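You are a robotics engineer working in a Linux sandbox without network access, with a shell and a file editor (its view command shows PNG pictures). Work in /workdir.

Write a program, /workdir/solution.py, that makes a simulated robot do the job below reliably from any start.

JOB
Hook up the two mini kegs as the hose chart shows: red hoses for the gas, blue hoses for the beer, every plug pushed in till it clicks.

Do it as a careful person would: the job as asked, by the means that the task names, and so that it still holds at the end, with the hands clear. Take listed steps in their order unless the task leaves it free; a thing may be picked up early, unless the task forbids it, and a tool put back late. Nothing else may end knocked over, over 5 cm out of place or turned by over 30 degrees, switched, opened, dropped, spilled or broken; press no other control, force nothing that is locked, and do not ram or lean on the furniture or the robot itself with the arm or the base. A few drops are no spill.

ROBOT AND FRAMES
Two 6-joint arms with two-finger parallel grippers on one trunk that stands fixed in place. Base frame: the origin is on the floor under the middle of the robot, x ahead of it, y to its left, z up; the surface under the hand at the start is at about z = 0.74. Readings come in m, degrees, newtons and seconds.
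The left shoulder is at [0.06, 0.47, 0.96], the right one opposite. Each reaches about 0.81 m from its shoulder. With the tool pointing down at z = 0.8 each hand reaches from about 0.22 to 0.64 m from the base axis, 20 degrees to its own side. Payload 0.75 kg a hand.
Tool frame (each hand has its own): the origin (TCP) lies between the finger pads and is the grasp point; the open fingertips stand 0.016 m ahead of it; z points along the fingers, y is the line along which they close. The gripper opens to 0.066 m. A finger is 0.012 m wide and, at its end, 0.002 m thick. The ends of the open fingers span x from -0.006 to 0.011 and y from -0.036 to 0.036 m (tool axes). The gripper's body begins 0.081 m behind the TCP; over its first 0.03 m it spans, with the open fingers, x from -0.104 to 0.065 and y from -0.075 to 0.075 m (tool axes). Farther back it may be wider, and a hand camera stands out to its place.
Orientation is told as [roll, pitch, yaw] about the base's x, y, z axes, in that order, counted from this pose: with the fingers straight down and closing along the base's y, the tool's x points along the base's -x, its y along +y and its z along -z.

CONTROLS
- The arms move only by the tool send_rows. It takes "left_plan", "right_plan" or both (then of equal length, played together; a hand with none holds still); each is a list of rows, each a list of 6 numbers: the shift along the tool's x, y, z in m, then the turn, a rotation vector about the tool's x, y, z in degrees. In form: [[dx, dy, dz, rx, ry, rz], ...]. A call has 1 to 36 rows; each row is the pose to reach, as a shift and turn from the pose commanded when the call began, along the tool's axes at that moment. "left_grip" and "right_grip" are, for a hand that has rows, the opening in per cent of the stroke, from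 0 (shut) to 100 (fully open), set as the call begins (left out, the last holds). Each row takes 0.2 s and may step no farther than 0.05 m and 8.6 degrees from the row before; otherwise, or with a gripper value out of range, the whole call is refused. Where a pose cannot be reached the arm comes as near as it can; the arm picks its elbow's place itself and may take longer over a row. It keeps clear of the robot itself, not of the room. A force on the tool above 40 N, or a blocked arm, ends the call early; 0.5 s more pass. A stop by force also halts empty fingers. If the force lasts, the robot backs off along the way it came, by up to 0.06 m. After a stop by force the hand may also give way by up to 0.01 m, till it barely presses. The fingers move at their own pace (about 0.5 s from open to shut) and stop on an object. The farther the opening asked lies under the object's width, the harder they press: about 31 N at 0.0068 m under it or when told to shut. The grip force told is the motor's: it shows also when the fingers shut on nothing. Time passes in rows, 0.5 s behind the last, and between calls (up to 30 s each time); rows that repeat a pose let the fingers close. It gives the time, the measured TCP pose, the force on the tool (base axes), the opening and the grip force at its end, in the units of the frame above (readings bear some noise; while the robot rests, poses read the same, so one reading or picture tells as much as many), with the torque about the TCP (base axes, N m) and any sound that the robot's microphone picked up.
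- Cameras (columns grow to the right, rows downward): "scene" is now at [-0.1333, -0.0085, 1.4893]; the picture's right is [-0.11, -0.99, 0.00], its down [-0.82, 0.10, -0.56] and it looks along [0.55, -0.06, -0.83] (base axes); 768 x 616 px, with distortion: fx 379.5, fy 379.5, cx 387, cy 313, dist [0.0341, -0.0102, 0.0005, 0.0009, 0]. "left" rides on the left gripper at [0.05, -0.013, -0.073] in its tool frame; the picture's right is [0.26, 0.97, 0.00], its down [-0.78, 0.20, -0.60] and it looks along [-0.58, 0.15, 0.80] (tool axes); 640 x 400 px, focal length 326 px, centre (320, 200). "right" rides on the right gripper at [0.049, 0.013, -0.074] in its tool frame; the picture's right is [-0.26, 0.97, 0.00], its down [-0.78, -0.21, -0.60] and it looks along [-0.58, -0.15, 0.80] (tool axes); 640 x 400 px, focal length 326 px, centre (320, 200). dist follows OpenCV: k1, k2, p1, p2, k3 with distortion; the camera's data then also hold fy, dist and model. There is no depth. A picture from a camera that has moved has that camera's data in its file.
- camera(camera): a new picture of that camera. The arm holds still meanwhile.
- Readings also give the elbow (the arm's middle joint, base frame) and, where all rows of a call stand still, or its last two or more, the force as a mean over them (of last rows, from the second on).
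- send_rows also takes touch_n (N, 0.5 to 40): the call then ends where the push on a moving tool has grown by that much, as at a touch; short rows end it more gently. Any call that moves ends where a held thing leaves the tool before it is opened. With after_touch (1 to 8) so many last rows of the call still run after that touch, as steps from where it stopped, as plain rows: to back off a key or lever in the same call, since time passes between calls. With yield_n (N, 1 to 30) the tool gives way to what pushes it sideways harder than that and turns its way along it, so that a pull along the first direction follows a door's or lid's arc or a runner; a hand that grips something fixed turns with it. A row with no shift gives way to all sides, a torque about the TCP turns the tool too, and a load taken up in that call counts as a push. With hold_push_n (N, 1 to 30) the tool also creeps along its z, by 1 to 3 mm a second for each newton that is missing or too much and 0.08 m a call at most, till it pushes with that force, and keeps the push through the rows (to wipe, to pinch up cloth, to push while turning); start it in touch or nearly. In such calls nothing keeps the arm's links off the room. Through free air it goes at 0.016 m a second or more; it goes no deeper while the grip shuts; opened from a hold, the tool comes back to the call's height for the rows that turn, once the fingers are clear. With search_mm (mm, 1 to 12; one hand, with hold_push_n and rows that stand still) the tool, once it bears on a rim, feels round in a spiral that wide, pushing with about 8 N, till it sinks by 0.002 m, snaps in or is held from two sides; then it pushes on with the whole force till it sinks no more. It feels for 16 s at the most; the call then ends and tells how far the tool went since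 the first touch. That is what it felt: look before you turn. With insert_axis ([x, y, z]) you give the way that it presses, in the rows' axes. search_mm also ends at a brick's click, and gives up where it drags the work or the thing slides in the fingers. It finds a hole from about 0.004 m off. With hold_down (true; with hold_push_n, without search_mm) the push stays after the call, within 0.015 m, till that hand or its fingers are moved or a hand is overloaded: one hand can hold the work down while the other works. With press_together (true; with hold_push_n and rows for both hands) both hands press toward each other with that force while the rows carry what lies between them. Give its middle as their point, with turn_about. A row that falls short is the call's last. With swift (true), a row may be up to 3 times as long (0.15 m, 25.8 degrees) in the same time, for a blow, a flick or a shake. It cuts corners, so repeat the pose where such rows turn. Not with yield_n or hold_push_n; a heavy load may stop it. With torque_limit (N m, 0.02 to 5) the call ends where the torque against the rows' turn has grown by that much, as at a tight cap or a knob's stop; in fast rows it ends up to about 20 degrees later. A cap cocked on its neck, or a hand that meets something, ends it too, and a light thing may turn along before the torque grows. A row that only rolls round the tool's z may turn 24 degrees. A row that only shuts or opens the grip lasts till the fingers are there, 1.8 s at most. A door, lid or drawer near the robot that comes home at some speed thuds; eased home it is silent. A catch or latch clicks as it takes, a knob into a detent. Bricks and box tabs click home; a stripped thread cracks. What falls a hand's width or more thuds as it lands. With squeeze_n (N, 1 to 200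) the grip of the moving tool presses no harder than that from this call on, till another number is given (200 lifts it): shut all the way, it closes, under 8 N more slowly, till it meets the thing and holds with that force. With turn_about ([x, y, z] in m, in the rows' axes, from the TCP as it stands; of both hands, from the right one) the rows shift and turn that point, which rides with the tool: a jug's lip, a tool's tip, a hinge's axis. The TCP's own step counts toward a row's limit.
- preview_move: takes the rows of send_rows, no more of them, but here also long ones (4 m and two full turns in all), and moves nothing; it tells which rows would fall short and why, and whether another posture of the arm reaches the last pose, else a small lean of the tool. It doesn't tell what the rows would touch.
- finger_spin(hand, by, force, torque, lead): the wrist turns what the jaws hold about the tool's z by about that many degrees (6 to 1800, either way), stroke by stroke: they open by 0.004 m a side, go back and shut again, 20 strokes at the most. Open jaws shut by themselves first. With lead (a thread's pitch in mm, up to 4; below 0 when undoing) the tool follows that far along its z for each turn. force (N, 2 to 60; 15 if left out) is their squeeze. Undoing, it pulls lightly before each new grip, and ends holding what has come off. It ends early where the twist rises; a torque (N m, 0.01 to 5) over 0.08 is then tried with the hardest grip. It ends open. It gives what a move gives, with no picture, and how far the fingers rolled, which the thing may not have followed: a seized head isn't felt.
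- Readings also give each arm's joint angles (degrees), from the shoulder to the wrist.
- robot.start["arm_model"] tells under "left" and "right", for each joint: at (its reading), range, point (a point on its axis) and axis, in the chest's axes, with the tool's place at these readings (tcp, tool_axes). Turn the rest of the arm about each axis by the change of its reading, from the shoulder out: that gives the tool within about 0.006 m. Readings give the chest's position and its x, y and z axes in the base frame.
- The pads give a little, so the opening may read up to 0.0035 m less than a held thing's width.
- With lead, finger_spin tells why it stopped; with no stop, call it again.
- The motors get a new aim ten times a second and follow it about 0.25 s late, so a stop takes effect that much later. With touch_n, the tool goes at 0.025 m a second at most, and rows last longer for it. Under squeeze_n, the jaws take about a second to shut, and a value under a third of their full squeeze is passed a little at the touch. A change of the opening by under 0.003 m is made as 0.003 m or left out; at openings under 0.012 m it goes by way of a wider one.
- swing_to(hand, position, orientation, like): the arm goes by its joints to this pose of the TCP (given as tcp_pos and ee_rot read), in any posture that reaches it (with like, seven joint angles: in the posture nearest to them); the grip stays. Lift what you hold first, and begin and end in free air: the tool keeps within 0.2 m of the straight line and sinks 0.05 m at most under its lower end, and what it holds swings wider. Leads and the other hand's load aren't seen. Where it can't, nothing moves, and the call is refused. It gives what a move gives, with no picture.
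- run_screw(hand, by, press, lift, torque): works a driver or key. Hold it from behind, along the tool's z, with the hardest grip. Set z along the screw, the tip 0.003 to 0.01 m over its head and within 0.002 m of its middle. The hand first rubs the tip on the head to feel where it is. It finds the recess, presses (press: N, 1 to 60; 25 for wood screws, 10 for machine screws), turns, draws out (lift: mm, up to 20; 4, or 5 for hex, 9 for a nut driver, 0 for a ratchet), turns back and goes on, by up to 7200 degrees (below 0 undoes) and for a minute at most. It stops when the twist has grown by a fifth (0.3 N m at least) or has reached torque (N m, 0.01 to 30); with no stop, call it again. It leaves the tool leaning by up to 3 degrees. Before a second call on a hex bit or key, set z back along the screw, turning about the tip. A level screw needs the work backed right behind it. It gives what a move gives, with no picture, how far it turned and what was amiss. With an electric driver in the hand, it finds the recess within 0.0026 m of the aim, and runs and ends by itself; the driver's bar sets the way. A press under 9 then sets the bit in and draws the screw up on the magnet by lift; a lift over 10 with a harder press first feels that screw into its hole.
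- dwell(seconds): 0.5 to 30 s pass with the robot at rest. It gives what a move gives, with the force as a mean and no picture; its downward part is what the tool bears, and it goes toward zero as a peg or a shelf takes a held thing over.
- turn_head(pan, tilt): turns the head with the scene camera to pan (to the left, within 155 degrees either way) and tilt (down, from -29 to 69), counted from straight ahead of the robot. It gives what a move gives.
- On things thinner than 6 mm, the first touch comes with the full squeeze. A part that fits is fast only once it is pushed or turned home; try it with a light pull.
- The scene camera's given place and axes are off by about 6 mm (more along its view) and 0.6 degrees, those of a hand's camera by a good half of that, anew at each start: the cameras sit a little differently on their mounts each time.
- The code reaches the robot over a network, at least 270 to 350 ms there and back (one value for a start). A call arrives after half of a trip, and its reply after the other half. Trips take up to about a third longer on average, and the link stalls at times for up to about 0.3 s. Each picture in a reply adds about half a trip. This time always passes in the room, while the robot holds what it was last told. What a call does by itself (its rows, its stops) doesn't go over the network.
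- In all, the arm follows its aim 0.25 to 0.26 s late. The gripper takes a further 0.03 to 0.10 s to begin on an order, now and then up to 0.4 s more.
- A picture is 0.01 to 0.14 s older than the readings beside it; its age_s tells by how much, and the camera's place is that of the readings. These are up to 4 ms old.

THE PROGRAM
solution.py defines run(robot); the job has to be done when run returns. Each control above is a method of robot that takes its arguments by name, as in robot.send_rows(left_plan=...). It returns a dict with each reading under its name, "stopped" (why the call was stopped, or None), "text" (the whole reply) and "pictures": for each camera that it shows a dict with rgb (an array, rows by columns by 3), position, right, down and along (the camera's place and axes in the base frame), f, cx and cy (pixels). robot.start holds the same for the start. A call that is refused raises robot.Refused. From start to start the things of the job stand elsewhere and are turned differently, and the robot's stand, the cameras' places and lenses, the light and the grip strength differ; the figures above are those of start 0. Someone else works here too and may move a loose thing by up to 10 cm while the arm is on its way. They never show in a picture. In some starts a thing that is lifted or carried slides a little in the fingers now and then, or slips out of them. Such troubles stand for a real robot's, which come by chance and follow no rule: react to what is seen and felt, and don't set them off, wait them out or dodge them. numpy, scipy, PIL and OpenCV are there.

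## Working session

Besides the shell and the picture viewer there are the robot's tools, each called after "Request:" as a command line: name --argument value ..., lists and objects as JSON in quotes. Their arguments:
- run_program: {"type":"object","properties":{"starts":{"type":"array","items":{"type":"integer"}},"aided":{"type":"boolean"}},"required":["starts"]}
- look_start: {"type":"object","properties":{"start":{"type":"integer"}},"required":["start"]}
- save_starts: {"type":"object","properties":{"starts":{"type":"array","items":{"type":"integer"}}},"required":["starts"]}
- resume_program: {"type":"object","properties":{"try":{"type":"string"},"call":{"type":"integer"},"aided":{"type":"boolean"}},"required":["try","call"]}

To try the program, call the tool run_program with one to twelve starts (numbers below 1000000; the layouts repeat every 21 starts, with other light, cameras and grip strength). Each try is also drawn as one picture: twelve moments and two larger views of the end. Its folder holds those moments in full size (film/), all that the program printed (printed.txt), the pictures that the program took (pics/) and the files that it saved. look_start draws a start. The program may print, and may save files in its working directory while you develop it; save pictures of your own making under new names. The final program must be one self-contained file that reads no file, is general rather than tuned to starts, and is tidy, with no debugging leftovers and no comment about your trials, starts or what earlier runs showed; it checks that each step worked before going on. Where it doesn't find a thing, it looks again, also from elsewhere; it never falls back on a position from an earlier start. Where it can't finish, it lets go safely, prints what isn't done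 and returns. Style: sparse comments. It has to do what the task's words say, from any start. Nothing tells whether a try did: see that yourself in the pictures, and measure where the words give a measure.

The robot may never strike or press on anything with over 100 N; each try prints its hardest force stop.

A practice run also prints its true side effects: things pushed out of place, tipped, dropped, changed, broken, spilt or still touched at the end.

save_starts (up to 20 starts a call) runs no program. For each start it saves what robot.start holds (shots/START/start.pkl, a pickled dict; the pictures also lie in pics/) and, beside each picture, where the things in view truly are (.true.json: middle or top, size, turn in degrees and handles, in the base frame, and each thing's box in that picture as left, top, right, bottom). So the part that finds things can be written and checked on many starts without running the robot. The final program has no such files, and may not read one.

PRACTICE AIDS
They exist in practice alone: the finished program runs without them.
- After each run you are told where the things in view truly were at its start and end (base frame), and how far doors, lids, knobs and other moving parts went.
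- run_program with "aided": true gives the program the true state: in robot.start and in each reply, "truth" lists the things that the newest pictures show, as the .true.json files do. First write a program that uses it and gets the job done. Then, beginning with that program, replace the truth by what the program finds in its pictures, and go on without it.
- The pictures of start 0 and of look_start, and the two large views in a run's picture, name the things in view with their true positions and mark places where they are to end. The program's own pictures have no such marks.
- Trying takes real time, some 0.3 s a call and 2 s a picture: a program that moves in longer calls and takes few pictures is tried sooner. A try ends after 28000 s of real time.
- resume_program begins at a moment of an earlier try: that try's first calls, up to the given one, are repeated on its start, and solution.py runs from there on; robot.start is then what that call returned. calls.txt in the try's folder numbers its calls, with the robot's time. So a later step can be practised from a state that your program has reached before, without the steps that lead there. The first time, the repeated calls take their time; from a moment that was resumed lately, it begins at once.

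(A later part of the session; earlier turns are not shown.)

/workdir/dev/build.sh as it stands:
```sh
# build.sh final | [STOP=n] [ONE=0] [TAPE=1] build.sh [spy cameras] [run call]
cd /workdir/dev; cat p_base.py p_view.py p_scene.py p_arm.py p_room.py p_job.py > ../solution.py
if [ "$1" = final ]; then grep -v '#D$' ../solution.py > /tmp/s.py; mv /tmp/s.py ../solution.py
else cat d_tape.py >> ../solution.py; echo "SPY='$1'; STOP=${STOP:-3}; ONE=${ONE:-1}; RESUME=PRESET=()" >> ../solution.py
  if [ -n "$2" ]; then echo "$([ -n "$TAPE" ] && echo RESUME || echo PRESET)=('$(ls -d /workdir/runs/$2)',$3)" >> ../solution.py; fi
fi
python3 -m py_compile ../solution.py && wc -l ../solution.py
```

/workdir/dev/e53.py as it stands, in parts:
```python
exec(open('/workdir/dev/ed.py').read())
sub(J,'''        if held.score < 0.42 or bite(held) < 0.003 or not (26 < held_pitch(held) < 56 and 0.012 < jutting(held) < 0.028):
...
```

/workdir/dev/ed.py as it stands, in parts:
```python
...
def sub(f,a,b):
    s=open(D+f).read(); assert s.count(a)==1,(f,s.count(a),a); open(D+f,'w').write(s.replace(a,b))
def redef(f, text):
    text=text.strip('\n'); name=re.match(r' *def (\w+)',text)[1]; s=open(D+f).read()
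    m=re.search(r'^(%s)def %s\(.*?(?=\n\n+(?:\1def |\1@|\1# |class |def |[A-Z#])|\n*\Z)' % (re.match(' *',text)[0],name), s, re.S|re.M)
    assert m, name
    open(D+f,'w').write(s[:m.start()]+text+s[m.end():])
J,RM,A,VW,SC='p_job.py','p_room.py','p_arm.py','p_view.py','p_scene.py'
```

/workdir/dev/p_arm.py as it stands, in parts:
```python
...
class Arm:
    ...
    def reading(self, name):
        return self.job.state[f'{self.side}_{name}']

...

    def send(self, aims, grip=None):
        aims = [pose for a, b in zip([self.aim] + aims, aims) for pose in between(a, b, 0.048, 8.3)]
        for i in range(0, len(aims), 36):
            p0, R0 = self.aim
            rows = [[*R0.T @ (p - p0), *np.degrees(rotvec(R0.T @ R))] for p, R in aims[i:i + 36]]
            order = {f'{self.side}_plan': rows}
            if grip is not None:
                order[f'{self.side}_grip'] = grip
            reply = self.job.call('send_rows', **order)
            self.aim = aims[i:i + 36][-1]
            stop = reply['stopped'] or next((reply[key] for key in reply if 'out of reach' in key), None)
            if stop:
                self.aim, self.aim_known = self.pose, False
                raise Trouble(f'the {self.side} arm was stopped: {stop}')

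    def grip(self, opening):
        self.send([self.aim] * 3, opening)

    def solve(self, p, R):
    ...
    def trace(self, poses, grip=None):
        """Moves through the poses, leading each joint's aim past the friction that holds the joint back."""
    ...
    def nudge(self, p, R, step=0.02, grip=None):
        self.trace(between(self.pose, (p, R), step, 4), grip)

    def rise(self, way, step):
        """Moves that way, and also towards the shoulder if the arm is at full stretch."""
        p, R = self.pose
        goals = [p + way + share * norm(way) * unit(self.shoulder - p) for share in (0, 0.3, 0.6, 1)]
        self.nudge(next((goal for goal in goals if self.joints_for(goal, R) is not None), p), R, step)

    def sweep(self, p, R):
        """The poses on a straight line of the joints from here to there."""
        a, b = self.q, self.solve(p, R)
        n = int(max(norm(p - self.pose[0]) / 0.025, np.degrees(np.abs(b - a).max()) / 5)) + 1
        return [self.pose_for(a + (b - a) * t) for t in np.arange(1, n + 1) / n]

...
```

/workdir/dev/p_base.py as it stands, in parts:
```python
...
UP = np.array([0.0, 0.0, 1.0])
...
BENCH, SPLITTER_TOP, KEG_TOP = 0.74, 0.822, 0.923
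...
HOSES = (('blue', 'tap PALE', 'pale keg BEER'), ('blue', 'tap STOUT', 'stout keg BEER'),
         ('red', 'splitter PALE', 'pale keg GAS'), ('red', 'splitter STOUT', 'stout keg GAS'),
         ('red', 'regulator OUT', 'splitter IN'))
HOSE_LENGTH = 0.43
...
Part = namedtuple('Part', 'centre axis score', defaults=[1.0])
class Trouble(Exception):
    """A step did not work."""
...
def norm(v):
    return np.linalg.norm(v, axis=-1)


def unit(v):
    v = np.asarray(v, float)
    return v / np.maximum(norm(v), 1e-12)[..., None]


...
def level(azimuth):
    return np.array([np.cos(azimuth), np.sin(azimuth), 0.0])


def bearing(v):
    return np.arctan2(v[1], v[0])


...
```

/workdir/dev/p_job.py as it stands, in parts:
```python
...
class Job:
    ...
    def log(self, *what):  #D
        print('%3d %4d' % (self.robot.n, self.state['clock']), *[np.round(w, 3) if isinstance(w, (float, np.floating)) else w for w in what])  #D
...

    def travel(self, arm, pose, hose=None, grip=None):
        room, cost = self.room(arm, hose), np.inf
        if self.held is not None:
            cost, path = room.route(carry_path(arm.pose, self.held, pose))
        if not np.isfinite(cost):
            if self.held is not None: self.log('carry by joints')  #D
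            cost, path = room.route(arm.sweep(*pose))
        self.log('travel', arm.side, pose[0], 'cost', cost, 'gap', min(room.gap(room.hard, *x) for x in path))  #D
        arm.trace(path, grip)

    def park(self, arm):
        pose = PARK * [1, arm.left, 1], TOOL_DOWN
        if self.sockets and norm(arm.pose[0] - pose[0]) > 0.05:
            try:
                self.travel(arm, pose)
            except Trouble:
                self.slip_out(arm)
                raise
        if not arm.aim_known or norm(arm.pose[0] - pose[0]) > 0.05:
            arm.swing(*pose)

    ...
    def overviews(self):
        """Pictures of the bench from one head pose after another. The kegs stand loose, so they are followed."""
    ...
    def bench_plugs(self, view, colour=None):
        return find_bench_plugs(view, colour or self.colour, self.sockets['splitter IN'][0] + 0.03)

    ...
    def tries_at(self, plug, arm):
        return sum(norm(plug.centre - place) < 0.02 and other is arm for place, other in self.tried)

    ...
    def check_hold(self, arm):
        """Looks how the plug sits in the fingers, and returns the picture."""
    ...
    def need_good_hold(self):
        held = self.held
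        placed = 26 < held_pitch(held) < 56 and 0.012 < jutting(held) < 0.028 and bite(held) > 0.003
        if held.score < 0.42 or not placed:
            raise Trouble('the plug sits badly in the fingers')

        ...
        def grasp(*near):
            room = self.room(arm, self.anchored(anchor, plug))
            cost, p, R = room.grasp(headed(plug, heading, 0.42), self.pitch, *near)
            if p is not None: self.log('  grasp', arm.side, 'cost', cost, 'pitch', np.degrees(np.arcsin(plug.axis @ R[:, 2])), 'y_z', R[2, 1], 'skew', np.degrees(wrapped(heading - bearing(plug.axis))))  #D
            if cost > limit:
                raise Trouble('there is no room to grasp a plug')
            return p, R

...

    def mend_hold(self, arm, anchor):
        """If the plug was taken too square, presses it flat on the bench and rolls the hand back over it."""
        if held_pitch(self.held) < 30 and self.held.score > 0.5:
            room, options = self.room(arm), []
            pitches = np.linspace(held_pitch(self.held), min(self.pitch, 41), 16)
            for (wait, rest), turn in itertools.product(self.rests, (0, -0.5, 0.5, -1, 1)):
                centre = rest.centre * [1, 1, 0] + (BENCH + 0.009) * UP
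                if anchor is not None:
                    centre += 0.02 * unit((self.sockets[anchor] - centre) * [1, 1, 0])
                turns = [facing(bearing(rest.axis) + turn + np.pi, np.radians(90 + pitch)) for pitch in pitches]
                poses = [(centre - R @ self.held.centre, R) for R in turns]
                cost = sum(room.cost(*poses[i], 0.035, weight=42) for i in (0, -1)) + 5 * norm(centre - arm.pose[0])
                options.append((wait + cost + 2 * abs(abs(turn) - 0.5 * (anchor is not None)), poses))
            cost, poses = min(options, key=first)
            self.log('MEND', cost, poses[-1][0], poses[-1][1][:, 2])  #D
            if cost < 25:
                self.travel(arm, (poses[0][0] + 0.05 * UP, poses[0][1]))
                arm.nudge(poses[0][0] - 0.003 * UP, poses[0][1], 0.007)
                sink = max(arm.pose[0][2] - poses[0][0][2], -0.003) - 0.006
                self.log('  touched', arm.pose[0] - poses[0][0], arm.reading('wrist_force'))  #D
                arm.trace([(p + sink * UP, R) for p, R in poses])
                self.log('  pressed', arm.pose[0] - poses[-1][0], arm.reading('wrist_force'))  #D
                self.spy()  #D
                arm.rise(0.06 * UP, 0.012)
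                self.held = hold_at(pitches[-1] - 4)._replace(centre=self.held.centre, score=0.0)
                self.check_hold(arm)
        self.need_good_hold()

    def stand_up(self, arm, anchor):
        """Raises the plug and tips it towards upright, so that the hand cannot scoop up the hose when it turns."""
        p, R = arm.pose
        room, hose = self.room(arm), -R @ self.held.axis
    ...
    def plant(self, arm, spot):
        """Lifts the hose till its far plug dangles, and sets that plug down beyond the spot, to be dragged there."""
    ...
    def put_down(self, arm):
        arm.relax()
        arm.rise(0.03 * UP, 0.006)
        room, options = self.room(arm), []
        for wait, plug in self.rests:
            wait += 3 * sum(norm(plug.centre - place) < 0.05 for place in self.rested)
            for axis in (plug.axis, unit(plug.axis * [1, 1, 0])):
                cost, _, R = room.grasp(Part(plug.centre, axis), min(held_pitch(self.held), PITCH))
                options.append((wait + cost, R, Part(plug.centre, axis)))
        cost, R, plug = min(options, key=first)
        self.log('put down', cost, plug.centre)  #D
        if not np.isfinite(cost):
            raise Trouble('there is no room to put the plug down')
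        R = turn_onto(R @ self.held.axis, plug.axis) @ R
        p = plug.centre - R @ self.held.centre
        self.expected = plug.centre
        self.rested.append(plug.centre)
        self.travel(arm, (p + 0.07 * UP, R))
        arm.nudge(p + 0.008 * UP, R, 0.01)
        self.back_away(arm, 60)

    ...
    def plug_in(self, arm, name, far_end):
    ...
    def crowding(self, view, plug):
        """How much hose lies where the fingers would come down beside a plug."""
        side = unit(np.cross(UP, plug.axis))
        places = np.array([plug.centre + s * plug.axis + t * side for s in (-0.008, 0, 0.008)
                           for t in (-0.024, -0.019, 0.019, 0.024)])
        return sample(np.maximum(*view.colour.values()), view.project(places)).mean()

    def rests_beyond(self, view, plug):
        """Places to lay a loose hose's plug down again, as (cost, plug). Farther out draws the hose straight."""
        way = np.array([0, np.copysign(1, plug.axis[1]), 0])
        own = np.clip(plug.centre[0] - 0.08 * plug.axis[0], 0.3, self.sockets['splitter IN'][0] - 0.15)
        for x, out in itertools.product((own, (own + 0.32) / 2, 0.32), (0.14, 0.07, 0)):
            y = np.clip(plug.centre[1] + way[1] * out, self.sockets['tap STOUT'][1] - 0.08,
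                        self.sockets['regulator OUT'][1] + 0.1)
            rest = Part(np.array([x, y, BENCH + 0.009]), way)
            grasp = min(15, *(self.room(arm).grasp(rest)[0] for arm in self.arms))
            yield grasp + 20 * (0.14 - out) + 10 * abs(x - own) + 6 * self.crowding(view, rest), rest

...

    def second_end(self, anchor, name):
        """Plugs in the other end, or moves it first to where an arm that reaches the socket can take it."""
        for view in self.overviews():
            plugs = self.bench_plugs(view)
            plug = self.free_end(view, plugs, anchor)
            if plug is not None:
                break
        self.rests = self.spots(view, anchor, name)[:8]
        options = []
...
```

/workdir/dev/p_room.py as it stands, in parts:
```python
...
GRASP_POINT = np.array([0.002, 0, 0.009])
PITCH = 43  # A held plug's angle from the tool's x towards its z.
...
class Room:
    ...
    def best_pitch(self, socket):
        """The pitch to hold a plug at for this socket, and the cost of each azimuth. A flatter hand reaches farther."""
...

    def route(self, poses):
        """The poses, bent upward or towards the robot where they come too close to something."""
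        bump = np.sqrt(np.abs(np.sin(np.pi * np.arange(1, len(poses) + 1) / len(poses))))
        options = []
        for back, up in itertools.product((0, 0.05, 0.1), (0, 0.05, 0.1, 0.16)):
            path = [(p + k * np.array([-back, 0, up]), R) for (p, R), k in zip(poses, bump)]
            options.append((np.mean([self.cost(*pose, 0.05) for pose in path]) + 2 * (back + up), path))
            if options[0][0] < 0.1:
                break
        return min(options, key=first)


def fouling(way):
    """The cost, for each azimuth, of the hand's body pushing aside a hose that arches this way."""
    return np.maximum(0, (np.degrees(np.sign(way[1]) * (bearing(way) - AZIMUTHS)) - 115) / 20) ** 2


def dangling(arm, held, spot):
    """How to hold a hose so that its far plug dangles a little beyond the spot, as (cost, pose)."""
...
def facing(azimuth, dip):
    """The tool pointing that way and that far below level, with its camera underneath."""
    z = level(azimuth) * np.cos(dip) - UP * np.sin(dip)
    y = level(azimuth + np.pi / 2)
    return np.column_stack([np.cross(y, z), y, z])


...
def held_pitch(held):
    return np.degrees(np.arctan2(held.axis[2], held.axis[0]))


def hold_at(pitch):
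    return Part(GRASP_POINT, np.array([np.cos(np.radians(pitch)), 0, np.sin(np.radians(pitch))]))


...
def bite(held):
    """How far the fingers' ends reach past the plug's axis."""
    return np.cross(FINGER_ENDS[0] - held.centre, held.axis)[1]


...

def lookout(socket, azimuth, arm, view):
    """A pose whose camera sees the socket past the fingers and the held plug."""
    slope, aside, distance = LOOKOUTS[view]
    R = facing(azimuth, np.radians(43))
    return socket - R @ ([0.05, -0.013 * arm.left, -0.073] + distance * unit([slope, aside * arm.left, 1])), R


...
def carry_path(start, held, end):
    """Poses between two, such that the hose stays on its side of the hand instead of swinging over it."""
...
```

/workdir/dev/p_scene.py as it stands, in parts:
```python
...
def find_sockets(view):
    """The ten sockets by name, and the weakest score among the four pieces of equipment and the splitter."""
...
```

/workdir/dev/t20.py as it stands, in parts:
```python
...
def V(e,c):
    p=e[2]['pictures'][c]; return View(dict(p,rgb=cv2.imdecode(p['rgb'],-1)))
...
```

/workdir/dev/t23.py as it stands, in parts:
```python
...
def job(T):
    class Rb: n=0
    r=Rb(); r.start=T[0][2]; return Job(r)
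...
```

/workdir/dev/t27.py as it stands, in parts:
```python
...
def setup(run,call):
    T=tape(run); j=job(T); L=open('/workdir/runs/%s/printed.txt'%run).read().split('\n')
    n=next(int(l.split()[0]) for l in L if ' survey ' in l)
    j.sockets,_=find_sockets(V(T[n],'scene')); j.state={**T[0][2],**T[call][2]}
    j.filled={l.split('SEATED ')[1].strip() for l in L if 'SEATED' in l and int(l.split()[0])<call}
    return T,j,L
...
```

```bash
cd /workdir/dev; cat ed.py; cat > e54.py <<'E'
exec(open('/workdir/dev/ed.py').read())
sub(A,"    def send(self, aims, grip=None):","    def send(self, aims, grip=None, **options):")
sub(A,"self.job.call('send_rows', **order)","self.job.call('send_rows', **order, **options)")
sub(A,'''    def grip(self, opening):
        self.send([self.aim] * 3, opening)
''','''    def grip(self, opening, squeeze=200):
        self.send([self.aim] * 3, opening, squeeze_n=squeeze)
''')
redef(J,'''    def mend_hold(self, arm, anchor):
        """If the plug was taken too square or too shallow, presses it to the bench in a light grip to set it right."""
        if self.held.score > 0.5 and (held_pitch(self.held) < 30 or bite(self.held) < 0.004):
            room, options = self.room(arm), []
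            holds = np.linspace([*self.held.centre, held_pitch(self.held)], [*GRASP_POINT, min(self.pitch, 42)], 12)
            for (wait, rest), turn in itertools.product(self.rests, (0, -0.5, 0.5, -1, 1)):
                centre = rest.centre * [1, 1, 0] + (BENCH + 0.009) * UP
                if anchor is not None:
                    centre += 0.02 * unit((self.sockets[anchor] - centre) * [1, 1, 0])
                poses = [laying(centre, bearing(rest.axis) + turn, hold[3], hold[:3]) for hold in holds]
                cost = sum(room.cost(*poses[i], 0.035, weight=42) for i in (0, -1)) + 5 * norm(centre - arm.pose[0])
                options.append((wait + cost + 2 * abs(abs(turn) - 0.5 * (anchor is not None)), poses))
            cost, poses = min(options, key=first)
            self.log('MEND', cost, poses[-1][0], poses[-1][1][:, 2])  #D
            if cost < 25:
                p, R = poses[0]
                self.travel(arm, (p + 0.05 * UP, R))
                arm.nudge(p - 0.003 * UP, R, 0.007)
                sink = (max(arm.pose[0][2] - p[2], -0.004) - 0.007) * UP
                self.log('  touched', arm.pose[0] - p, arm.reading('wrist_force'))  #D
                arm.grip(0, squeeze=8)
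                self.log('  light', arm.reading('grip_width') * 1000, arm.reading('grasp_force'))  #D
                arm.trace([(p + sink, R) for p, R in poses])
                self.log('  pressed', arm.pose[0] - poses[-1][0], arm.reading('wrist_force'))  #D
                arm.grip(0)
                self.log('  firm', arm.reading('grip_width') * 1000, arm.reading('grasp_force'))  #D
                arm.rise(0.06 * UP, 0.012)
                self.held = hold_at(holds[-1, 3] - 3)._replace(score=0.0)
                self.check_hold(arm)
        self.need_good_hold()
''')
sub(RM,'''def lookout(socket''','''def laying(centre, azimuth, pitch, grasp_point=GRASP_POINT):
    """The pose of a hand that holds a level plug at this place, with its tip pointing that way."""
    R = facing(azimuth + np.pi, np.radians(90 + pitch))
    return centre - R @ grasp_point, R


def lookout(socket''')
sub(RM,"    def route(self, poses):","    def route(self, poses, low):")
sub(RM,"for pose in path]) + 2 * (back + up), path))","for pose in path]) + 2 * back + (35 if low else 2) * up, path))")
sub(RM,'''            options.append((np.mean([self.cost(*pose, 0.05) for pose in path]) + 2 * back + (35 if low else 2) * up, path))
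''','''            detour = 2 * back + (35 if low else 2) * up
            options.append((np.mean([self.cost(*pose, 0.05) for pose in path]) + detour, path))
''')
sub(J,"    def travel(self, arm, pose, hose=None, grip=None):","    def travel(self, arm, pose, hose=None, grip=None, low=False):")
sub(J,"room.route(carry_path(arm.pose, self.held, pose))","room.route(carry_path(arm.pose, self.held, pose), low)")
sub(J,"room.route(arm.sweep(*pose))","room.route(arm.sweep(*pose), low)")
sub(J,'''            self.travel(arm, pose)
            rings =''','''            # A far end that lies on the bench would swing away if the hand rose much.
            self.travel(arm, pose, low=far_end[2] < BENCH + 0.05)
            rings =''')
sub(J,"        for wait, plug in self.rests:\n","        for wait, plug in self.rests:\n")
s=open(J).read()
a=s.index('    def rests_beyond('); b=s.index('    def second_end(')
s=s[:a]+'''    def rests_for(self, view, plug, carrier, ways):
        """Places to lay a loose hose's plug down, as (cost, plug): drawn out, and handy for an arm that can go on."""
        tail, rooms = plug.centre - HOSE_LENGTH * plug.axis, {arm: self.room(arm) for arm in self.arms}
        xs = np.arange(0.3, self.sockets['splitter IN'][0] - 0.14, 0.035)
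        ys = np.arange(self.sockets['tap STOUT'][1] - 0.08, self.sockets['regulator OUT'][1] + 0.1, 0.04)
        rests = []
        for x, y in itertools.product(xs, ys):
            rest = Part(np.array([x, y, BENCH + 0.009]), level(np.copysign(np.pi / 2, y - tail[1])))
            pose = laying(rest.centre, bearing(rest.axis), PITCH)
            costs = {arm: min(30, room.cost(*pose, 0.05, weight=42)) for arm, room in rooms.items()}
            cost = min((costs[arm] + bother - ways[0][0] + 4 * (rest.axis[1] * spot.axis[1] > 0)
                        for bother, arm, _, spot in ways), default=0)
            cost += 30 * max(0, HOSE_LENGTH + 0.06 - norm(rest.centre - tail)) + 8 * norm(rest.centre - plug.centre)
            rests.append((cost + costs[carrier] / 2 + 8 * self.crowding(view, rest), rest))
        rests.sort(key=first)
        return [(cost - rests[0][0], rest) for cost, rest in rests[:10]]

    def openings(self, view, ends):
        """The ways to begin with a hose, as (cost, arm, socket, spot for its other end)."""
        for name, partner in (ends, ends[::-1]):
            spots = self.spots(view, name, partner)
            dislike = 2 * ('BEER' in name) + ('splitter' in name)
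            for arm in self.arms:
                pitch, reach = self.room(arm).best_pitch(self.sockets[name])
                for wait, spot in spots:
                    cost = wait + dislike + min(reach + fouling(spot.axis))
                    if wait < spots[0][0] + 10 and np.isfinite(cost):
                        yield cost + dangling(arm, hold_at(pitch - 3), spot)[0], arm, name, spot

    def first_end(self, ends):
        """Plugs any loose hose into one of the two sockets, or first moves one to where it is easier to take."""
        for view in self.overviews():
            plugs = [Part(centre, unit(axis * [1, 1, 0]), score) for centre, axis, score in self.bench_plugs(view)]
            grasps = [(self.room(arm).grasp(plug)[0] + 12 * self.crowding(view, plug) + 3 * self.tries_at(plug, arm)
                       + 30 * max(0, 0.95 - plug.score), arm, plug) for arm in self.arms for plug in plugs]
            easiest = min(grasps, key=first, default=[np.inf])
            if np.isfinite(easiest[0]):
                break
        else:
            raise Trouble(f'no loose {self.colour} hose was found within reach')
        ways = sorted((way for way in self.openings(view, ends) if np.isfinite(way[0])), key=first)
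        if not ways:
            raise Trouble(f'neither {ends[0]} nor {ends[1]} can be reached')
        options = [(cost + bother + 5 * (plug.axis[1] * spot.axis[1] > 0), arm, plug, name, spot)
                   for cost, arm, plug in grasps for bother, taker, name, spot in ways
                   if taker is arm and cost < max(easiest[0] + 8, 16)]
        options.append((easiest[0] + ways[0][0] + 20, *easiest[1:], None, None))
        cost, arm, plug, name, spot = min(options, key=first)
        self.log('FIRST', name or 'TIGHT move', arm.side, 'cost', cost, easiest[0], plug.centre, plug.axis, 'spot', spot and spot.centre)  #D
        self.pitch = PITCH if name is None else self.room(arm).best_pitch(self.sockets[name])[0]
        self.rests = self.rests_for(view, plug, arm, ways)
        self.pick(arm, plug, None, plugs)
        if name is not None:
            self.mend_hold(arm, None)
            self.expected, self.doubts = spot.centre, [(7, other.centre) for other in plugs]
            self.plant(arm, spot)
            self.plug_in(arm, name, spot.centre)

'''+s[b:]
s=s.replace('''            cost = min((costs[arm] + bother - ways[0][0] + 4 * (rest.axis[1] * spot.axis[1] > 0)
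                        for bother, arm, _, spot in ways), default=0)
''','''            cost = min(costs[arm] + bother + 4 * (rest.axis[1] * spot.axis[1] > 0) for bother, arm, _, spot in ways)
''')
open(J,'w').write(s)
E
mkdir -p bak43; cp p_*.py bak43/; python3 e54.py; cat t23.py | head -30
cat > t64.py <<'E'
from t27 import *
import time
for run,call,ends in (('043_start35',167,HOSES[1]),('043_start35',189,HOSES[1]),('043_start35',270,HOSES[1]),('043_start36',484,HOSES[4]),('043_start22',410,HOSES[4]),('043_start29',11,HOSES[0])):
    T,j,L=setup(run,call)
    call=min((int(l.split()[0]) for l in L if ' FIRST ' in l),key=lambda n:abs(n-call))
    n=max(int(l.split()[0]) for l in L if ' survey ' in l); j.sockets,_=find_sockets(V(T[n],'scene'))
    view=V(T[call],'scene'); j.colour=ends[0]; j.overviews=lambda:[view]
    j.log=lambda *a:print(run,call,*[np.round(x,2) if isinstance(x,(float,np.ndarray)) else x for x in a])
    def pick(arm,plug,*a): print('   ',[(round(float(c),1),r.centre[:2].round(2).tolist(),int(r.axis[1])) for c,r in j.rests[:5]]); raise Trouble
    j.pick=pick; t=time.time()
    try: j.first_end(ends[1:])
    except Trouble: print('   t',round(time.time()-t,1))
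E
STOP=10 sh build.sh scene; python3 t64.py
```

```text
import re
D='/workdir/dev/'
def sub(f,a,b):
    s=open(D+f).read(); assert s.count(a)==1,(f,s.count(a),a); open(D+f,'w').write(s.replace(a,b))
def redef(f, text):
    text=text.strip('\n'); name=re.match(r' *def (\w+)',text)[1]; s=open(D+f).read()
    m=re.search(r'^(%s)def %s\(.*?(?=\n\n+(?:\1def |\1@|\1# |class |def |[A-Z#])|\n*\Z)' % (re.match(' *',text)[0],name), s, re.S|re.M)
    assert m, name
    open(D+f,'w').write(s[:m.start()]+text+s[m.end():])
J,RM,A,VW,SC='p_job.py','p_room.py','p_arm.py','p_view.py','p_scene.py'
exec(open('lib.py').read()); exec(''.join(open(f).read() for f in ('p_arm.py','p_room.py','p_job.py')))
from t20 import tape,V
def job(T):
    class Rb: n=0
    r=Rb(); r.start=T[0][2]; return Job(r)
if __name__=='__main__':
  for run,n in (('030_start3',72),('030_start4',94)):
    T=tape(run); j=job(T); a=j.arms[1]
    j.state=T[n-2][2]; p0,R0=a.pose_for(a.q+a.slack(a.q)[0])
    print(run,T[n][2]['right_joint angles'],T[n][2]['right_tcp_pos'],T[n][2]['right_wrist_force'])
    for i,r in enumerate(T[n][1]['right_plan']):
        p,R=p0+R0@r[:3],R0@rot(np.radians(r[3:]))
        if i%2==0 and i>10: print(i+1,p.round(3),np.degrees(a.joints_for(p,R)).round(0),round(a.strain(p,R),1))
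1824 ../solution.py
043_start35 167 FIRST TIGHT move left cost 39.29 13.47 [0.46 0.13 0.75] [0.17 0.98 0.  ] spot None
    [(0.0, [0.3, 0.17], 1), (0.9, [0.34, 0.17], 1), (1.4, [0.3, 0.13], 1), (2.9, [0.34, 0.13], 1), (11.7, [0.37, 0.13], 1)]
   t 5.2
043_start35 189 FIRST TIGHT move left cost 25.82 0.0 [0.38 0.28 0.75] [0. 1. 0.] spot None
    [(0.0, [0.3, 0.17], 1), (1.4, [0.34, 0.17], 1), (1.7, [0.3, 0.13], 1), (3.5, [0.34, 0.13], 1), (5.9, [0.3, -0.15], -1)]
   t 4.9
043_start35 270 FIRST TIGHT move left cost 25.82 0.0 [0.32 0.39 0.75] [0. 1. 0.] spot None
    [(0.0, [0.3, 0.17], 1), (1.3, [0.3, -0.19], -1), (1.4, [0.3, -0.15], -1), (1.8, [0.3, 0.13], 1), (2.2, [0.34, 0.17], 1)]
   t 5.0
043_start36 484 FIRST TIGHT move right cost 33.06 8.47 [ 0.36 -0.52  0.75] [-0.98 -0.17 -0.  ] spot None
    [(0.0, [0.3, 0.12], 1), (0.2, [0.3, 0.16], 1), (0.2, [0.34, 0.16], 1), (0.2, [0.34, 0.12], 1), (2.5, [0.37, 0.16], 1)]
   t 3.1
043_start22 408 FIRST regulator OUT left cost 15.92 9.01 [0.43 0.42 0.75] [-0.17  0.98  0.  ] spot [0.31 0.05 0.75]
    [(0.0, [0.3, 0.37], 1), (0.2, [0.34, 0.37], 1), (1.2, [0.3, 0.33], 1), (1.5, [0.34, 0.33], 1), (2.4, [0.3, 0.29], 1)]
   t 3.5
043_start29 11 FIRST tap PALE right cost 6.02 0.0 [ 0.26 -0.41  0.75] [-0. -1.  0.] spot [ 0.35 -0.12  0.75]
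    [(0.0, [0.3, -0.46], -1), (0.1, [0.34, -0.46], -1), (1.0, [0.3, -0.42], -1), (1.1, [0.34, -0.42], -1), (2.2, [0.3, -0.38], -1)]
   t 6.1
```

Request:
run_program --starts '[22,23,28,31,35,36,40,59,33,30]' --aided true

```text
start 22: the program ran to its end; ended at 1110 s after 544 calls; force stops 0; side effects: none; picture: runs/044_start22/film.png
truly, at the start (base frame, m): red gas hose middle [0.42, 0.116, 0.745]; red plug middle [0.443, 0.356, 0.749], turned 167.0 degrees; red plug middle [0.392, -0.123, 0.749], turned -99.0 degrees; red gas hose middle [0.383, 0.006, 0.744]; red plug middle [0.339, 0.243, 0.749], turned -174.0 degrees; red plug middle [0.417, -0.233, 0.749], turned -178.0 degrees; red gas hose middle [0.272, -0.065, 0.746]; red plug middle [0.245, 0.172, 0.749], turned -169.0 degrees; red plug middle [0.23, -0.294, 0.749], turned -117.0 degrees; blue beer hose middle [0.333, -0.185, 0.744]; blue plug middle [0.316, 0.055, 0.749], turned -177.0 degrees; blue plug middle [0.317, -0.425, 0.749], turned 163.0 degrees; blue beer hose middle [0.285, -0.238, 0.745]; blue plug middle [0.296, 0.002, 0.749], turned -96.0 degrees; blue plug middle [0.28, -0.479, 0.749], turned 173.0 degrees; pale ale tap handle middle [0.478, -0.355, 0.895], turned to 0.0 degrees (shut 0.0, open 35.0)
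truly, at the end (base frame, m): red gas hose middle [0.483, 0.229, 0.986]; red plug middle [0.52, 0.282, 0.91], turned -5.0 degrees; red plug middle [0.52, 0.207, 0.832], turned 20.0 degrees; red gas hose middle [0.53, 0.112, 0.994]; red plug middle [0.505, 0.001, 0.933], turned -12.0 degrees; red plug middle [0.52, 0.155, 0.832], turned 135.0 degrees; red gas hose middle [0.524, -0.015, 0.983]; red plug middle [0.528, -0.172, 0.933], turned 7.0 degrees; red plug middle [0.52, 0.103, 0.832], turned -146.0 degrees; blue beer hose middle [0.553, -0.212, 1.016]; blue plug middle [0.517, -0.054, 0.933], turned 6.0 degrees; blue plug middle [0.548, -0.355, 0.9], turned 179.0 degrees; blue beer hose middle [0.542, -0.328, 1.036]; blue plug middle [0.526, -0.228, 0.933], turned 131.0 degrees; blue plug middle [0.548, -0.435, 0.9], turned -104.0 degrees; stout tap handle middle [0.478, -0.435, 0.895], turned to 0.0 degrees (shut 0.0, open 35.0)
truly, parts that move: pale ale tap handle turns from 0 (shut) to 35 (open) degrees: 0 at the start, 0 to 0 on the way, 0 at the end; stout tap handle turns from 0 (shut) to 35 (open) degrees: 0 at the start, 0 to 0 on the way, 0 at the end

start 23: the program ran to its end; ended at 1026 s after 520 calls; force stops 0; side effects: kl red hose2 a on the floor; kl red hose2 b on the floor; picture: runs/044_start23/film.png
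truly, at the start (base frame, m): red gas hose middle [0.443, 0.089, 0.744]; red plug middle [0.455, 0.33, 0.749], turned 173.0 degrees; red plug middle [0.431, -0.151, 0.749], turned 175.0 degrees; red gas hose middle [0.46, 0.015, 0.746]; red plug middle [0.468, 0.255, 0.749], turned 149.0 degrees; red plug middle [0.442, -0.224, 0.749], turned 20.0 degrees; red gas hose middle [0.302, 0.073, 0.744]; red plug middle [0.316, 0.313, 0.749], turned 176.0 degrees; red plug middle [0.29, -0.168, 0.749], turned 176.0 degrees; blue beer hose middle [0.471, -0.113, 0.747]; blue plug middle [0.498, 0.125, 0.75], turned 166.0 degrees; blue plug middle [0.458, -0.353, 0.749], turned -10.0 degrees; blue beer hose middle [0.355, -0.18, 0.744]; blue plug middle [0.333, 0.06, 0.749], turned -175.0 degrees; blue plug middle [0.377, -0.42, 0.749], turned -175.0 degrees; stout keg middle [0.549, -0.147, 0.831], turned -88.0 degrees
truly, at the end (base frame, m): red gas hose middle [0.56, 0.031, 0.987]; red plug middle [0.57, 0.153, 0.832], turned 58.0 degrees; red plug middle [0.548, -0.119, 0.933], turned -172.0 degrees; red gas hose middle [0.179, -0.278, 0.004]; red plug middle [0.304, -0.44, 0.009], turned -56.0 degrees; red plug middle [-0.031, -0.279, 0.009], turned 113.0 degrees; red gas hose middle [0.599, 0.14, 1.001]; red plug middle [0.57, 0.205, 0.832], turned -1.0 degrees; red plug middle [0.603, 0.057, 0.933], turned 116.0 degrees; blue beer hose middle [0.571, -0.294, 1.036]; blue plug middle [0.55, -0.175, 0.933], turned -66.0 degrees; blue plug middle [0.598, -0.385, 0.9], turned -64.0 degrees; blue beer hose middle [0.607, -0.148, 1.007]; blue plug middle [0.608, 0.0, 0.933], turned -144.0 degrees; blue plug middle [0.598, -0.305, 0.9], turned -92.0 degrees; short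 drilled pipe middle [0.39, -0.749, 0.759], turned -90.0 degrees
truly, parts that move: pale ale tap handle turns from 0 (shut) to 35 (open) degrees: 0 at the start, 0 to 0 on the way, 0 at the end; stout tap handle turns from 0 (shut) to 35 (open) degrees: 0 at the start, 0 to 0 on the way, 0 at the end

start 28: the program ran to its end; ended at 974 s after 486 calls; force stops 0; side effects: none; picture: runs/044_start28/film.png
truly, at the start (base frame, m): red gas hose middle [0.451, 0.142, 0.744]; red plug middle [0.474, 0.382, 0.749], turned 173.0 degrees; red plug middle [0.429, -0.098, 0.749], turned 174.0 degrees; red gas hose middle [0.478, -0.097, 0.744]; red plug middle [0.469, 0.144, 0.749], turned -179.0 degrees; red plug middle [0.487, -0.338, 0.749], turned -179.0 degrees; red gas hose middle [0.292, 0.081, 0.744]; red plug middle [0.31, 0.321, 0.749], turned 174.0 degrees; red plug middle [0.275, -0.16, 0.749], turned 175.0 degrees; blue beer hose middle [0.359, -0.066, 0.744]; blue plug middle [0.306, 0.169, 0.749], turned -167.0 degrees; blue plug middle [0.412, -0.301, 0.749], turned -167.0 degrees; blue beer hose middle [0.319, -0.168, 0.744]; blue plug middle [0.308, 0.073, 0.749], turned -177.0 degrees; blue plug middle [0.331, -0.408, 0.749], turned -177.0 degrees; pale ale tap handle middle [0.528, -0.355, 0.895], turned to 0.0 degrees (shut 0.0, open 35.0)
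truly, at the end (base frame, m): red gas hose middle [0.579, -0.021, 0.984]; red plug middle [0.57, 0.103, 0.832], turned 97.0 degrees; red plug middle [0.593, -0.175, 0.933], turned -179.0 degrees; red gas hose middle [0.524, 0.222, 0.98]; red plug middle [0.57, 0.282, 0.911], turned -51.0 degrees; red plug middle [0.57, 0.207, 0.832], turned 58.0 degrees; red gas hose middle [0.58, 0.105, 0.999]; red plug middle [0.57, 0.155, 0.832], turned 93.0 degrees; red plug middle [0.572, -0.004, 0.933], turned 154.0 degrees; blue beer hose middle [0.589, -0.335, 1.037]; blue plug middle [0.592, -0.231, 0.933], turned 136.0 degrees; blue plug middle [0.598, -0.435, 0.9], turned -99.0 degrees; blue beer hose middle [0.593, -0.202, 1.013]; blue plug middle [0.572, -0.06, 0.933], turned -157.0 degrees; blue plug middle [0.598, -0.355, 0.9], turned -88.0 degrees; stout tap handle middle [0.528, -0.435, 0.895], turned to 0.0 degrees (shut 0.0, open 35.0)
truly, parts that move: pale ale tap handle turns from 0 (shut) to 35 (open) degrees: 0 at the start, 0 to 0 on the way, 0 at the end; stout tap handle turns from 0 (shut) to 35 (open) degrees: 0 at the start, 0 to 0 on the way, 0 at the end

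start 31: the program ran to its end; ended at 951 s after 486 calls; force stops 0; side effects: none; picture: runs/044_start31/film.png
truly, at the start (base frame, m): red gas hose middle [0.444, 0.178, 0.744]; red plug middle [0.442, 0.419, 0.749], turned 176.0 degrees; red plug middle [0.446, -0.063, 0.749], turned 177.0 degrees; red gas hose middle [0.354, 0.115, 0.744]; red plug middle [0.347, 0.355, 0.749], turned -179.0 degrees; red plug middle [0.363, -0.126, 0.749], turned -179.0 degrees; red gas hose middle [0.382, 0.035, 0.744]; red plug middle [0.402, 0.274, 0.749], turned 166.0 degrees; red plug middle [0.369, -0.206, 0.749], turned 171.0 degrees; blue beer hose middle [0.438, -0.126, 0.747]; blue plug middle [0.46, 0.109, 0.754], turned -180.0 degrees; blue plug middle [0.472, -0.363, 0.749], turned -173.0 degrees; blue beer hose middle [0.425, -0.056, 0.746]; blue plug middle [0.436, 0.184, 0.749], turned 22.0 degrees; blue plug middle [0.429, -0.297, 0.749], turned -89.0 degrees; pale ale tap handle middle [0.528, -0.255, 0.895], turned to 0.0 degrees (shut 0.0, open 35.0)
truly, at the end (base frame, m): red gas hose middle [0.53, 0.329, 0.986]; red plug middle [0.57, 0.382, 0.91], turned -45.0 degrees; red plug middle [0.57, 0.307, 0.832], turned 50.0 degrees; red gas hose middle [0.568, 0.2, 1.0]; red plug middle [0.57, 0.255, 0.832], turned 52.0 degrees; red plug middle [0.554, 0.093, 0.933], turned 174.0 degrees; red gas hose middle [0.566, 0.079, 0.985]; red plug middle [0.57, 0.203, 0.832], turned 85.0 degrees; red plug middle [0.57, -0.074, 0.933], turned -174.0 degrees; blue beer hose middle [0.535, -0.258, 1.004]; blue plug middle [0.565, -0.13, 0.933], turned -1.0 degrees; blue plug middle [0.598, -0.335, 0.9], turned -144.0 degrees;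 blue beer hose middle [0.576, -0.107, 1.018]; blue plug middle [0.555, 0.036, 0.933], turned 180.0 degrees; blue plug middle [0.598, -0.255, 0.9], turned -86.0 degrees; stout tap handle middle [0.528, -0.335, 0.895], turned to 0.0 degrees (shut 0.0, open 35.0)
truly, parts that move: pale ale tap handle turns from 0 (shut) to 35 (open) degrees: 0 at the start, 0 to 0 on the way, -0 at the end; stout tap handle turns from 0 (shut) to 35 (open) degrees: 0 at the start, 0 to 0 on the way, 0 at the end

start 35: the program ran to its end; ended at 1126 s after 562 calls; force stops 0; side effects: none; picture: runs/044_start35/film.png
truly, at the start (base frame, m): red gas hose middle [0.378, 0.097, 0.747]; red plug middle [0.433, 0.328, 0.749], turned 167.0 degrees; red plug middle [0.255, -0.102, 0.753], turned 157.0 degrees; red gas hose middle [0.373, -0.038, 0.744]; red plug middle [0.358, 0.202, 0.749], turned -176.0 degrees; red plug middle [0.39, -0.279, 0.749], turned -175.0 degrees; red gas hose middle [0.242, 0.006, 0.745]; red plug middle [0.223, 0.246, 0.75], turned -88.0 degrees; red plug middle [0.295, -0.226, 0.75], turned -69.0 degrees; blue beer hose middle [0.437, -0.106, 0.744]; blue plug middle [0.455, 0.134, 0.749], turned 174.0 degrees; blue plug middle [0.423, -0.346, 0.749], turned 173.0 degrees; blue beer hose middle [0.273, -0.084, 0.744]; blue plug middle [0.289, 0.155, 0.749], turned 167.0 degrees; blue plug middle [0.271, -0.325, 0.749], turned 178.0 degrees; pale ale keg middle [0.475, -0.03, 0.835], turned -94.0 degrees
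truly, at the end (base frame, m): red gas hose middle [0.526, 0.096, 1.0]; red plug middle [0.52, 0.155, 0.832], turned -5.0 degrees; red plug middle [0.515, -0.014, 0.933], turned -152.0 degrees; red gas hose middle [0.466, 0.233, 0.977]; red plug middle [0.52, 0.282, 0.91], turned -59.0 degrees; red plug middle [0.52, 0.207, 0.832], turned 45.0 degrees; red gas hose middle [0.516, -0.017, 0.986]; red plug middle [0.52, 0.103, 0.832], turned 83.0 degrees; red plug middle [0.52, -0.167, 0.933], turned -180.0 degrees; blue beer hose middle [0.531, -0.333, 1.037]; blue plug middle [0.548, -0.435, 0.9], turned 81.0 degrees; blue plug middle [0.519, -0.223, 0.933], turned 157.0 degrees; blue beer hose middle [0.537, -0.225, 1.02]; blue plug middle [0.504, -0.068, 0.933], turned 5.0 degrees; blue plug middle [0.548, -0.355, 0.9], turned -135.0 degrees; stout tap handle middle [0.478, -0.435, 0.895], turned to 0.0 degrees (shut 0.0, open 35.0)
truly, parts that move: pale ale tap handle turns from 0 (shut) to 35 (open) degrees: 0 at the start, 0 to 0 on the way, 0 at the end; stout tap handle turns from 0 (shut) to 35 (open) degrees: 0 at the start, 0 to 0 on the way, 0 at the end

start 36: the program ran to its end; ended at 1054 s after 539 calls; force stops 0; side effects: none; picture: runs/044_start36/film.png
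truly, at the start (base frame, m): red gas hose middle [0.408, 0.13, 0.744]; red plug middle [0.422, 0.37, 0.749], turned 175.0 degrees; red plug middle [0.394, -0.111, 0.749], turned 176.0 degrees; red gas hose middle [0.311, -0.036, 0.745]; red plug middle [0.308, 0.203, 0.749], turned -96.0 degrees; red plug middle [0.346, -0.274, 0.749], turned -171.0 degrees; red gas hose middle [0.303, 0.091, 0.746]; red plug middle [0.315, 0.332, 0.749], turned 172.0 degrees; red plug middle [0.3, -0.15, 0.749], turned -91.0 degrees; blue beer hose middle [0.306, -0.118, 0.744]; blue plug middle [0.28, 0.122, 0.749], turned -179.0 degrees; blue plug middle [0.335, -0.357, 0.749], turned -174.0 degrees; blue beer hose middle [0.295, -0.235, 0.744]; blue plug middle [0.27, 0.004, 0.749], turned -180.0 degrees; blue plug middle [0.319, -0.475, 0.749], turned -179.0 degrees; pale ale keg middle [0.533, -0.018, 0.831], turned -83.0 degrees
truly, at the end (base frame, m): red gas hose middle [0.516, -0.029, 0.987]; red plug middle [0.52, 0.103, 0.832], turned 5.0 degrees; red plug middle [0.508, -0.167, 0.933], turned 179.0 degrees; red gas hose middle [0.503, 0.126, 0.99]; red plug middle [0.53, 0.009, 0.933], turned 167.0 degrees; red plug middle [0.52, 0.155, 0.832], turned 2.0 degrees; red gas hose middle [0.478, 0.227, 0.982]; red plug middle [0.52, 0.282, 0.911], turned 37.0 degrees; red plug middle [0.519, 0.207, 0.833], turned -28.0 degrees; blue beer hose middle [0.491, -0.3, 0.977]; blue plug middle [0.548, -0.435, 0.9], turned 109.0 degrees; blue plug middle [0.511, -0.223, 0.933], turned -176.0 degrees; blue beer hose middle [0.541, -0.2, 1.013]; blue plug middle [0.536, -0.046, 0.933], turned 153.0 degrees; blue plug middle [0.548, -0.355, 0.9], turned -86.0 degrees; stout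 tap handle middle [0.478, -0.435, 0.895], turned to -0.0 degrees (shut 0.0, open 35.0)
truly, parts that move: pale ale tap handle turns from 0 (shut) to 35 (open) degrees: 0 at the start, 0 to 0 on the way, 0 at the end; stout tap handle turns from 0 (shut) to 35 (open) degrees: 0 at the start, 0 to 0 on the way, -0 at the end

start 40: the program ran to its end; ended at 928 s after 461 calls; force stops 0; side effects: none; picture: runs/044_start40/film.png
truly, at the start (base frame, m): red gas hose middle [0.398, 0.112, 0.744]; red plug middle [0.411, 0.352, 0.749], turned 171.0 degrees; red plug middle [0.413, -0.129, 0.749], turned -178.0 degrees; red gas hose middle [0.328, -0.058, 0.744]; red plug middle [0.334, 0.183, 0.749], turned 173.0 degrees; red plug middle [0.316, -0.299, 0.749], turned 167.0 degrees; red gas hose middle [0.265, 0.148, 0.744]; red plug middle [0.285, 0.388, 0.749], turned 174.0 degrees; red plug middle [0.245, -0.092, 0.749], turned 174.0 degrees; blue beer hose middle [0.361, -0.229, 0.744]; blue plug middle [0.353, 0.011, 0.749], turned -179.0 degrees; blue plug middle [0.367, -0.468, 0.749], turned 179.0 degrees; blue beer hose middle [0.377, -0.158, 0.747]; blue plug middle [0.45, 0.071, 0.749], turned 160.0 degrees; blue plug middle [0.321, -0.393, 0.749], turned -15.0 degrees; pale ale keg middle [0.533, -0.029, 0.831], turned -98.0 degrees
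truly, at the end (base frame, m): red gas hose middle [0.512, -0.02, 0.986]; red plug middle [0.52, 0.103, 0.832], turned 50.0 degrees; red plug middle [0.501, -0.174, 0.933], turned -130.0 degrees; red gas hose middle [0.547, 0.103, 0.998]; red plug middle [0.537, -0.001, 0.933], turned -21.0 degrees; red plug middle [0.52, 0.155, 0.832], turned -135.0 degrees; red gas hose middle [0.468, 0.232, 0.978]; red plug middle [0.52, 0.282, 0.91], turned -58.0 degrees; red plug middle [0.519, 0.207, 0.832], turned 51.0 degrees; blue beer hose middle [0.528, -0.332, 1.037]; blue plug middle [0.498, -0.23, 0.933], turned 95.0 degrees; blue plug middle [0.548, -0.435, 0.9], turned -94.0 degrees; blue beer hose middle [0.535, -0.208, 1.021]; blue plug middle [0.529, -0.057, 0.933], turned 68.0 degrees; blue plug middle [0.548, -0.355, 0.9], turned -44.0 degrees; stout tap handle middle [0.478, -0.435, 0.895], turned to 0.0 degrees (shut 0.0, open 35.0)
truly, parts that move: pale ale tap handle turns from 0 (shut) to 35 (open) degrees: 0 at the start, 0 to 0 on the way, 0 at the end; stout tap handle turns from 0 (shut) to 35 (open) degrees: 0 at the start, 0 to 0 on the way, 0 at the end

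start 59: the program ran to its end; ended at 932 s after 462 calls; force stops 0; side effects: none; picture: runs/044_start59/film.png
truly, at the start (base frame, m): red gas hose middle [0.485, 0.095, 0.744]; red plug middle [0.502, 0.334, 0.749], turned 170.0 degrees; red plug middle [0.459, -0.143, 0.749], turned 161.0 degrees; red gas hose middle [0.349, 0.202, 0.744]; red plug middle [0.328, 0.442, 0.749], turned -176.0 degrees; red plug middle [0.371, -0.038, 0.749], turned -176.0 degrees; red gas hose middle [0.269, 0.055, 0.744]; red plug middle [0.267, 0.296, 0.749], turned 179.0 degrees; red plug middle [0.272, -0.186, 0.749], turned 180.0 degrees; blue beer hose middle [0.442, -0.089, 0.745]; blue plug middle [0.522, 0.136, 0.749], turned -115.0 degrees; blue plug middle [0.395, -0.325, 0.749], turned 171.0 degrees; blue beer hose middle [0.318, -0.065, 0.744]; blue plug middle [0.327, 0.176, 0.749], turned 178.0 degrees; blue plug middle [0.307, -0.306, 0.749], turned 178.0 degrees; pale ale tap handle middle [0.528, -0.305, 0.895], turned to 0.0 degrees (shut 0.0, open 35.0)
truly, at the end (base frame, m): red gas hose middle [0.524, 0.275, 0.983]; red plug middle [0.57, 0.332, 0.91], turned -89.0 degrees; red plug middle [0.569, 0.257, 0.832], turned 96.0 degrees; red gas hose middle [0.601, 0.16, 0.999]; red plug middle [0.57, 0.206, 0.832], turned 40.0 degrees; red plug middle [0.614, 0.058, 0.933], turned 163.0 degrees; red gas hose middle [0.561, 0.028, 0.983]; red plug middle [0.57, 0.153, 0.832], turned 92.0 degrees; red plug middle [0.564, -0.127, 0.933], turned -177.0 degrees; blue beer hose middle [0.582, -0.283, 1.037]; blue plug middle [0.562, -0.183, 0.933], turned 133.0 degrees; blue plug middle [0.598, -0.385, 0.9], turned -99.0 degrees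; blue beer hose middle [0.612, -0.149, 1.005]; blue plug middle [0.622, 0.002, 0.933], turned -149.0 degrees; blue plug middle [0.598, -0.305, 0.9], turned -87.0 degrees; stout tap handle middle [0.528, -0.385, 0.895], turned to 0.0 degrees (shut 0.0, open 35.0)
truly, parts that move: pale ale tap handle turns from 0 (shut) to 35 (open) degrees: 0 at the start, 0 to 0 on the way, 0 at the end; stout tap handle turns from 0 (shut) to 35 (open) degrees: 0 at the start, 0 to 0 on the way, 0 at the end

start 33: the program ran to its end; ended at 1025 s after 535 calls; force stops 0; side effects: none; picture: runs/044_start33/film.png
truly, at the start (base frame, m): red gas hose middle [0.381, 0.007, 0.744]; red plug middle [0.368, 0.247, 0.749], turned 179.0 degrees; red plug middle [0.396, -0.234, 0.749], turned -176.0 degrees; red gas hose middle [0.443, -0.13, 0.744]; red plug middle [0.432, 0.11, 0.749], turned -177.0 degrees; red plug middle [0.459, -0.371, 0.749], turned 166.0 degrees; red gas hose middle [0.306, -0.054, 0.744]; red plug middle [0.255, 0.179, 0.749], turned 179.0 degrees; red plug middle [0.394, -0.279, 0.749], turned -62.0 degrees; blue beer hose middle [0.366, -0.174, 0.744]; blue plug middle [0.352, 0.066, 0.749], turned 178.0 degrees; blue plug middle [0.379, -0.415, 0.749], turned 176.0 degrees; blue beer hose middle [0.328, -0.267, 0.745]; blue plug middle [0.321, -0.027, 0.749], turned -91.0 degrees; blue plug middle [0.351, -0.507, 0.749], turned -180.0 degrees; pale ale tap handle middle [0.478, -0.405, 0.895], turned to 0.0 degrees (shut 0.0, open 35.0)
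truly, at the end (base frame, m): red gas hose middle [0.518, -0.068, 0.985]; red plug middle [0.52, 0.053, 0.832], turned 69.0 degrees; red plug middle [0.538, -0.21, 0.933], turned -180.0 degrees; red gas hose middle [0.499, 0.157, 0.986]; red plug middle [0.52, 0.232, 0.91], turned -2.0 degrees; red plug middle [0.52, 0.157, 0.832], turned 92.0 degrees; red gas hose middle [0.475, 0.025, 0.956]; red plug middle [0.52, 0.105, 0.832], turned 124.0 degrees; red plug middle [0.549, -0.051, 0.933], turned 106.0 degrees; blue beer hose middle [0.543, -0.375, 1.035]; blue plug middle [0.538, -0.265, 0.933], turned 132.0 degrees; blue plug middle [0.548, -0.485, 0.9], turned -96.0 degrees; blue beer hose middle [0.553, -0.256, 1.018]; blue plug middle [0.561, -0.106, 0.933], turned 96.0 degrees; blue plug middle [0.548, -0.405, 0.9], turned -85.0 degrees; stout tap handle middle [0.478, -0.485, 0.895], turned to 0.0 degrees (shut 0.0, open 35.0)
truly, parts that move: pale ale tap handle turns from 0 (shut) to 35 (open) degrees: 0 at the start, 0 to 0 on the way, 0 at the end; stout tap handle turns from 0 (shut) to 35 (open) degrees: 0 at the start, 0 to 0 on the way, 0 at the end

start 30: the program ran to its end; ended at 929 s after 466 calls; force stops 0; side effects: none; picture: runs/044_start30/film.png
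truly, at the start (base frame, m): red gas hose middle [0.463, 0.188, 0.744]; red plug middle [0.49, 0.427, 0.749], turned 172.0 degrees; red plug middle [0.436, -0.052, 0.749], turned 173.0 degrees; red gas hose middle [0.407, 0.25, 0.746]; red plug middle [0.443, 0.487, 0.749], turned 171.0 degrees; red plug middle [0.338, 0.023, 0.752], turned -121.0 degrees; red gas hose middle [0.329, 0.217, 0.746]; red plug middle [0.371, 0.454, 0.749], turned 156.0 degrees; red plug middle [0.293, -0.022, 0.749], turned 138.0 degrees; blue beer hose middle [0.353, 0.062, 0.744]; blue plug middle [0.296, 0.296, 0.749], turned -171.0 degrees; blue plug middle [0.384, -0.177, 0.749], turned -179.0 degrees; blue beer hose middle [0.354, -0.029, 0.746]; blue plug middle [0.409, 0.203, 0.755], turned -24.0 degrees; blue plug middle [0.338, -0.269, 0.749], turned -180.0 degrees; pale ale tap handle middle [0.528, -0.205, 0.895], turned to 0.0 degrees (shut 0.0, open 35.0)
truly, at the end (base frame, m): red gas hose middle [0.543, 0.358, 0.985]; red plug middle [0.57, 0.432, 0.91], turned -30.0 degrees; red plug middle [0.569, 0.357, 0.832], turned 100.0 degrees; red gas hose middle [0.589, 0.119, 0.981]; red plug middle [0.57, -0.017, 0.933], turned 114.0 degrees; red plug middle [0.57, 0.253, 0.832], turned 108.0 degrees; red gas hose middle [0.581, 0.255, 0.999]; red plug middle [0.569, 0.305, 0.832], turned 103.0 degrees; red plug middle [0.602, 0.148, 0.933], turned -173.0 degrees; blue beer hose middle [0.592, -0.175, 1.035]; blue plug middle [0.57, -0.073, 0.933], turned 155.0 degrees; blue plug middle [0.598, -0.285, 0.9], turned -99.0 degrees; blue beer hose middle [0.601, -0.069, 1.021]; blue plug middle [0.61, 0.092, 0.933], turned -20.0 degrees; blue plug middle [0.598,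 -0.205, 0.9], turned 177.0 degrees; long drilled pipe middle [0.39, -0.533, 0.759], turned -90.0 degrees
truly, parts that move: pale ale tap handle turns from 0 (shut) to 35 (open) degrees: 0 at the start, 0 to 0 on the way, 0 at the end; stout tap handle turns from 0 (shut) to 35 (open) degrees: 0 at the start, 0 to 0 on the way, 0 at the end
```

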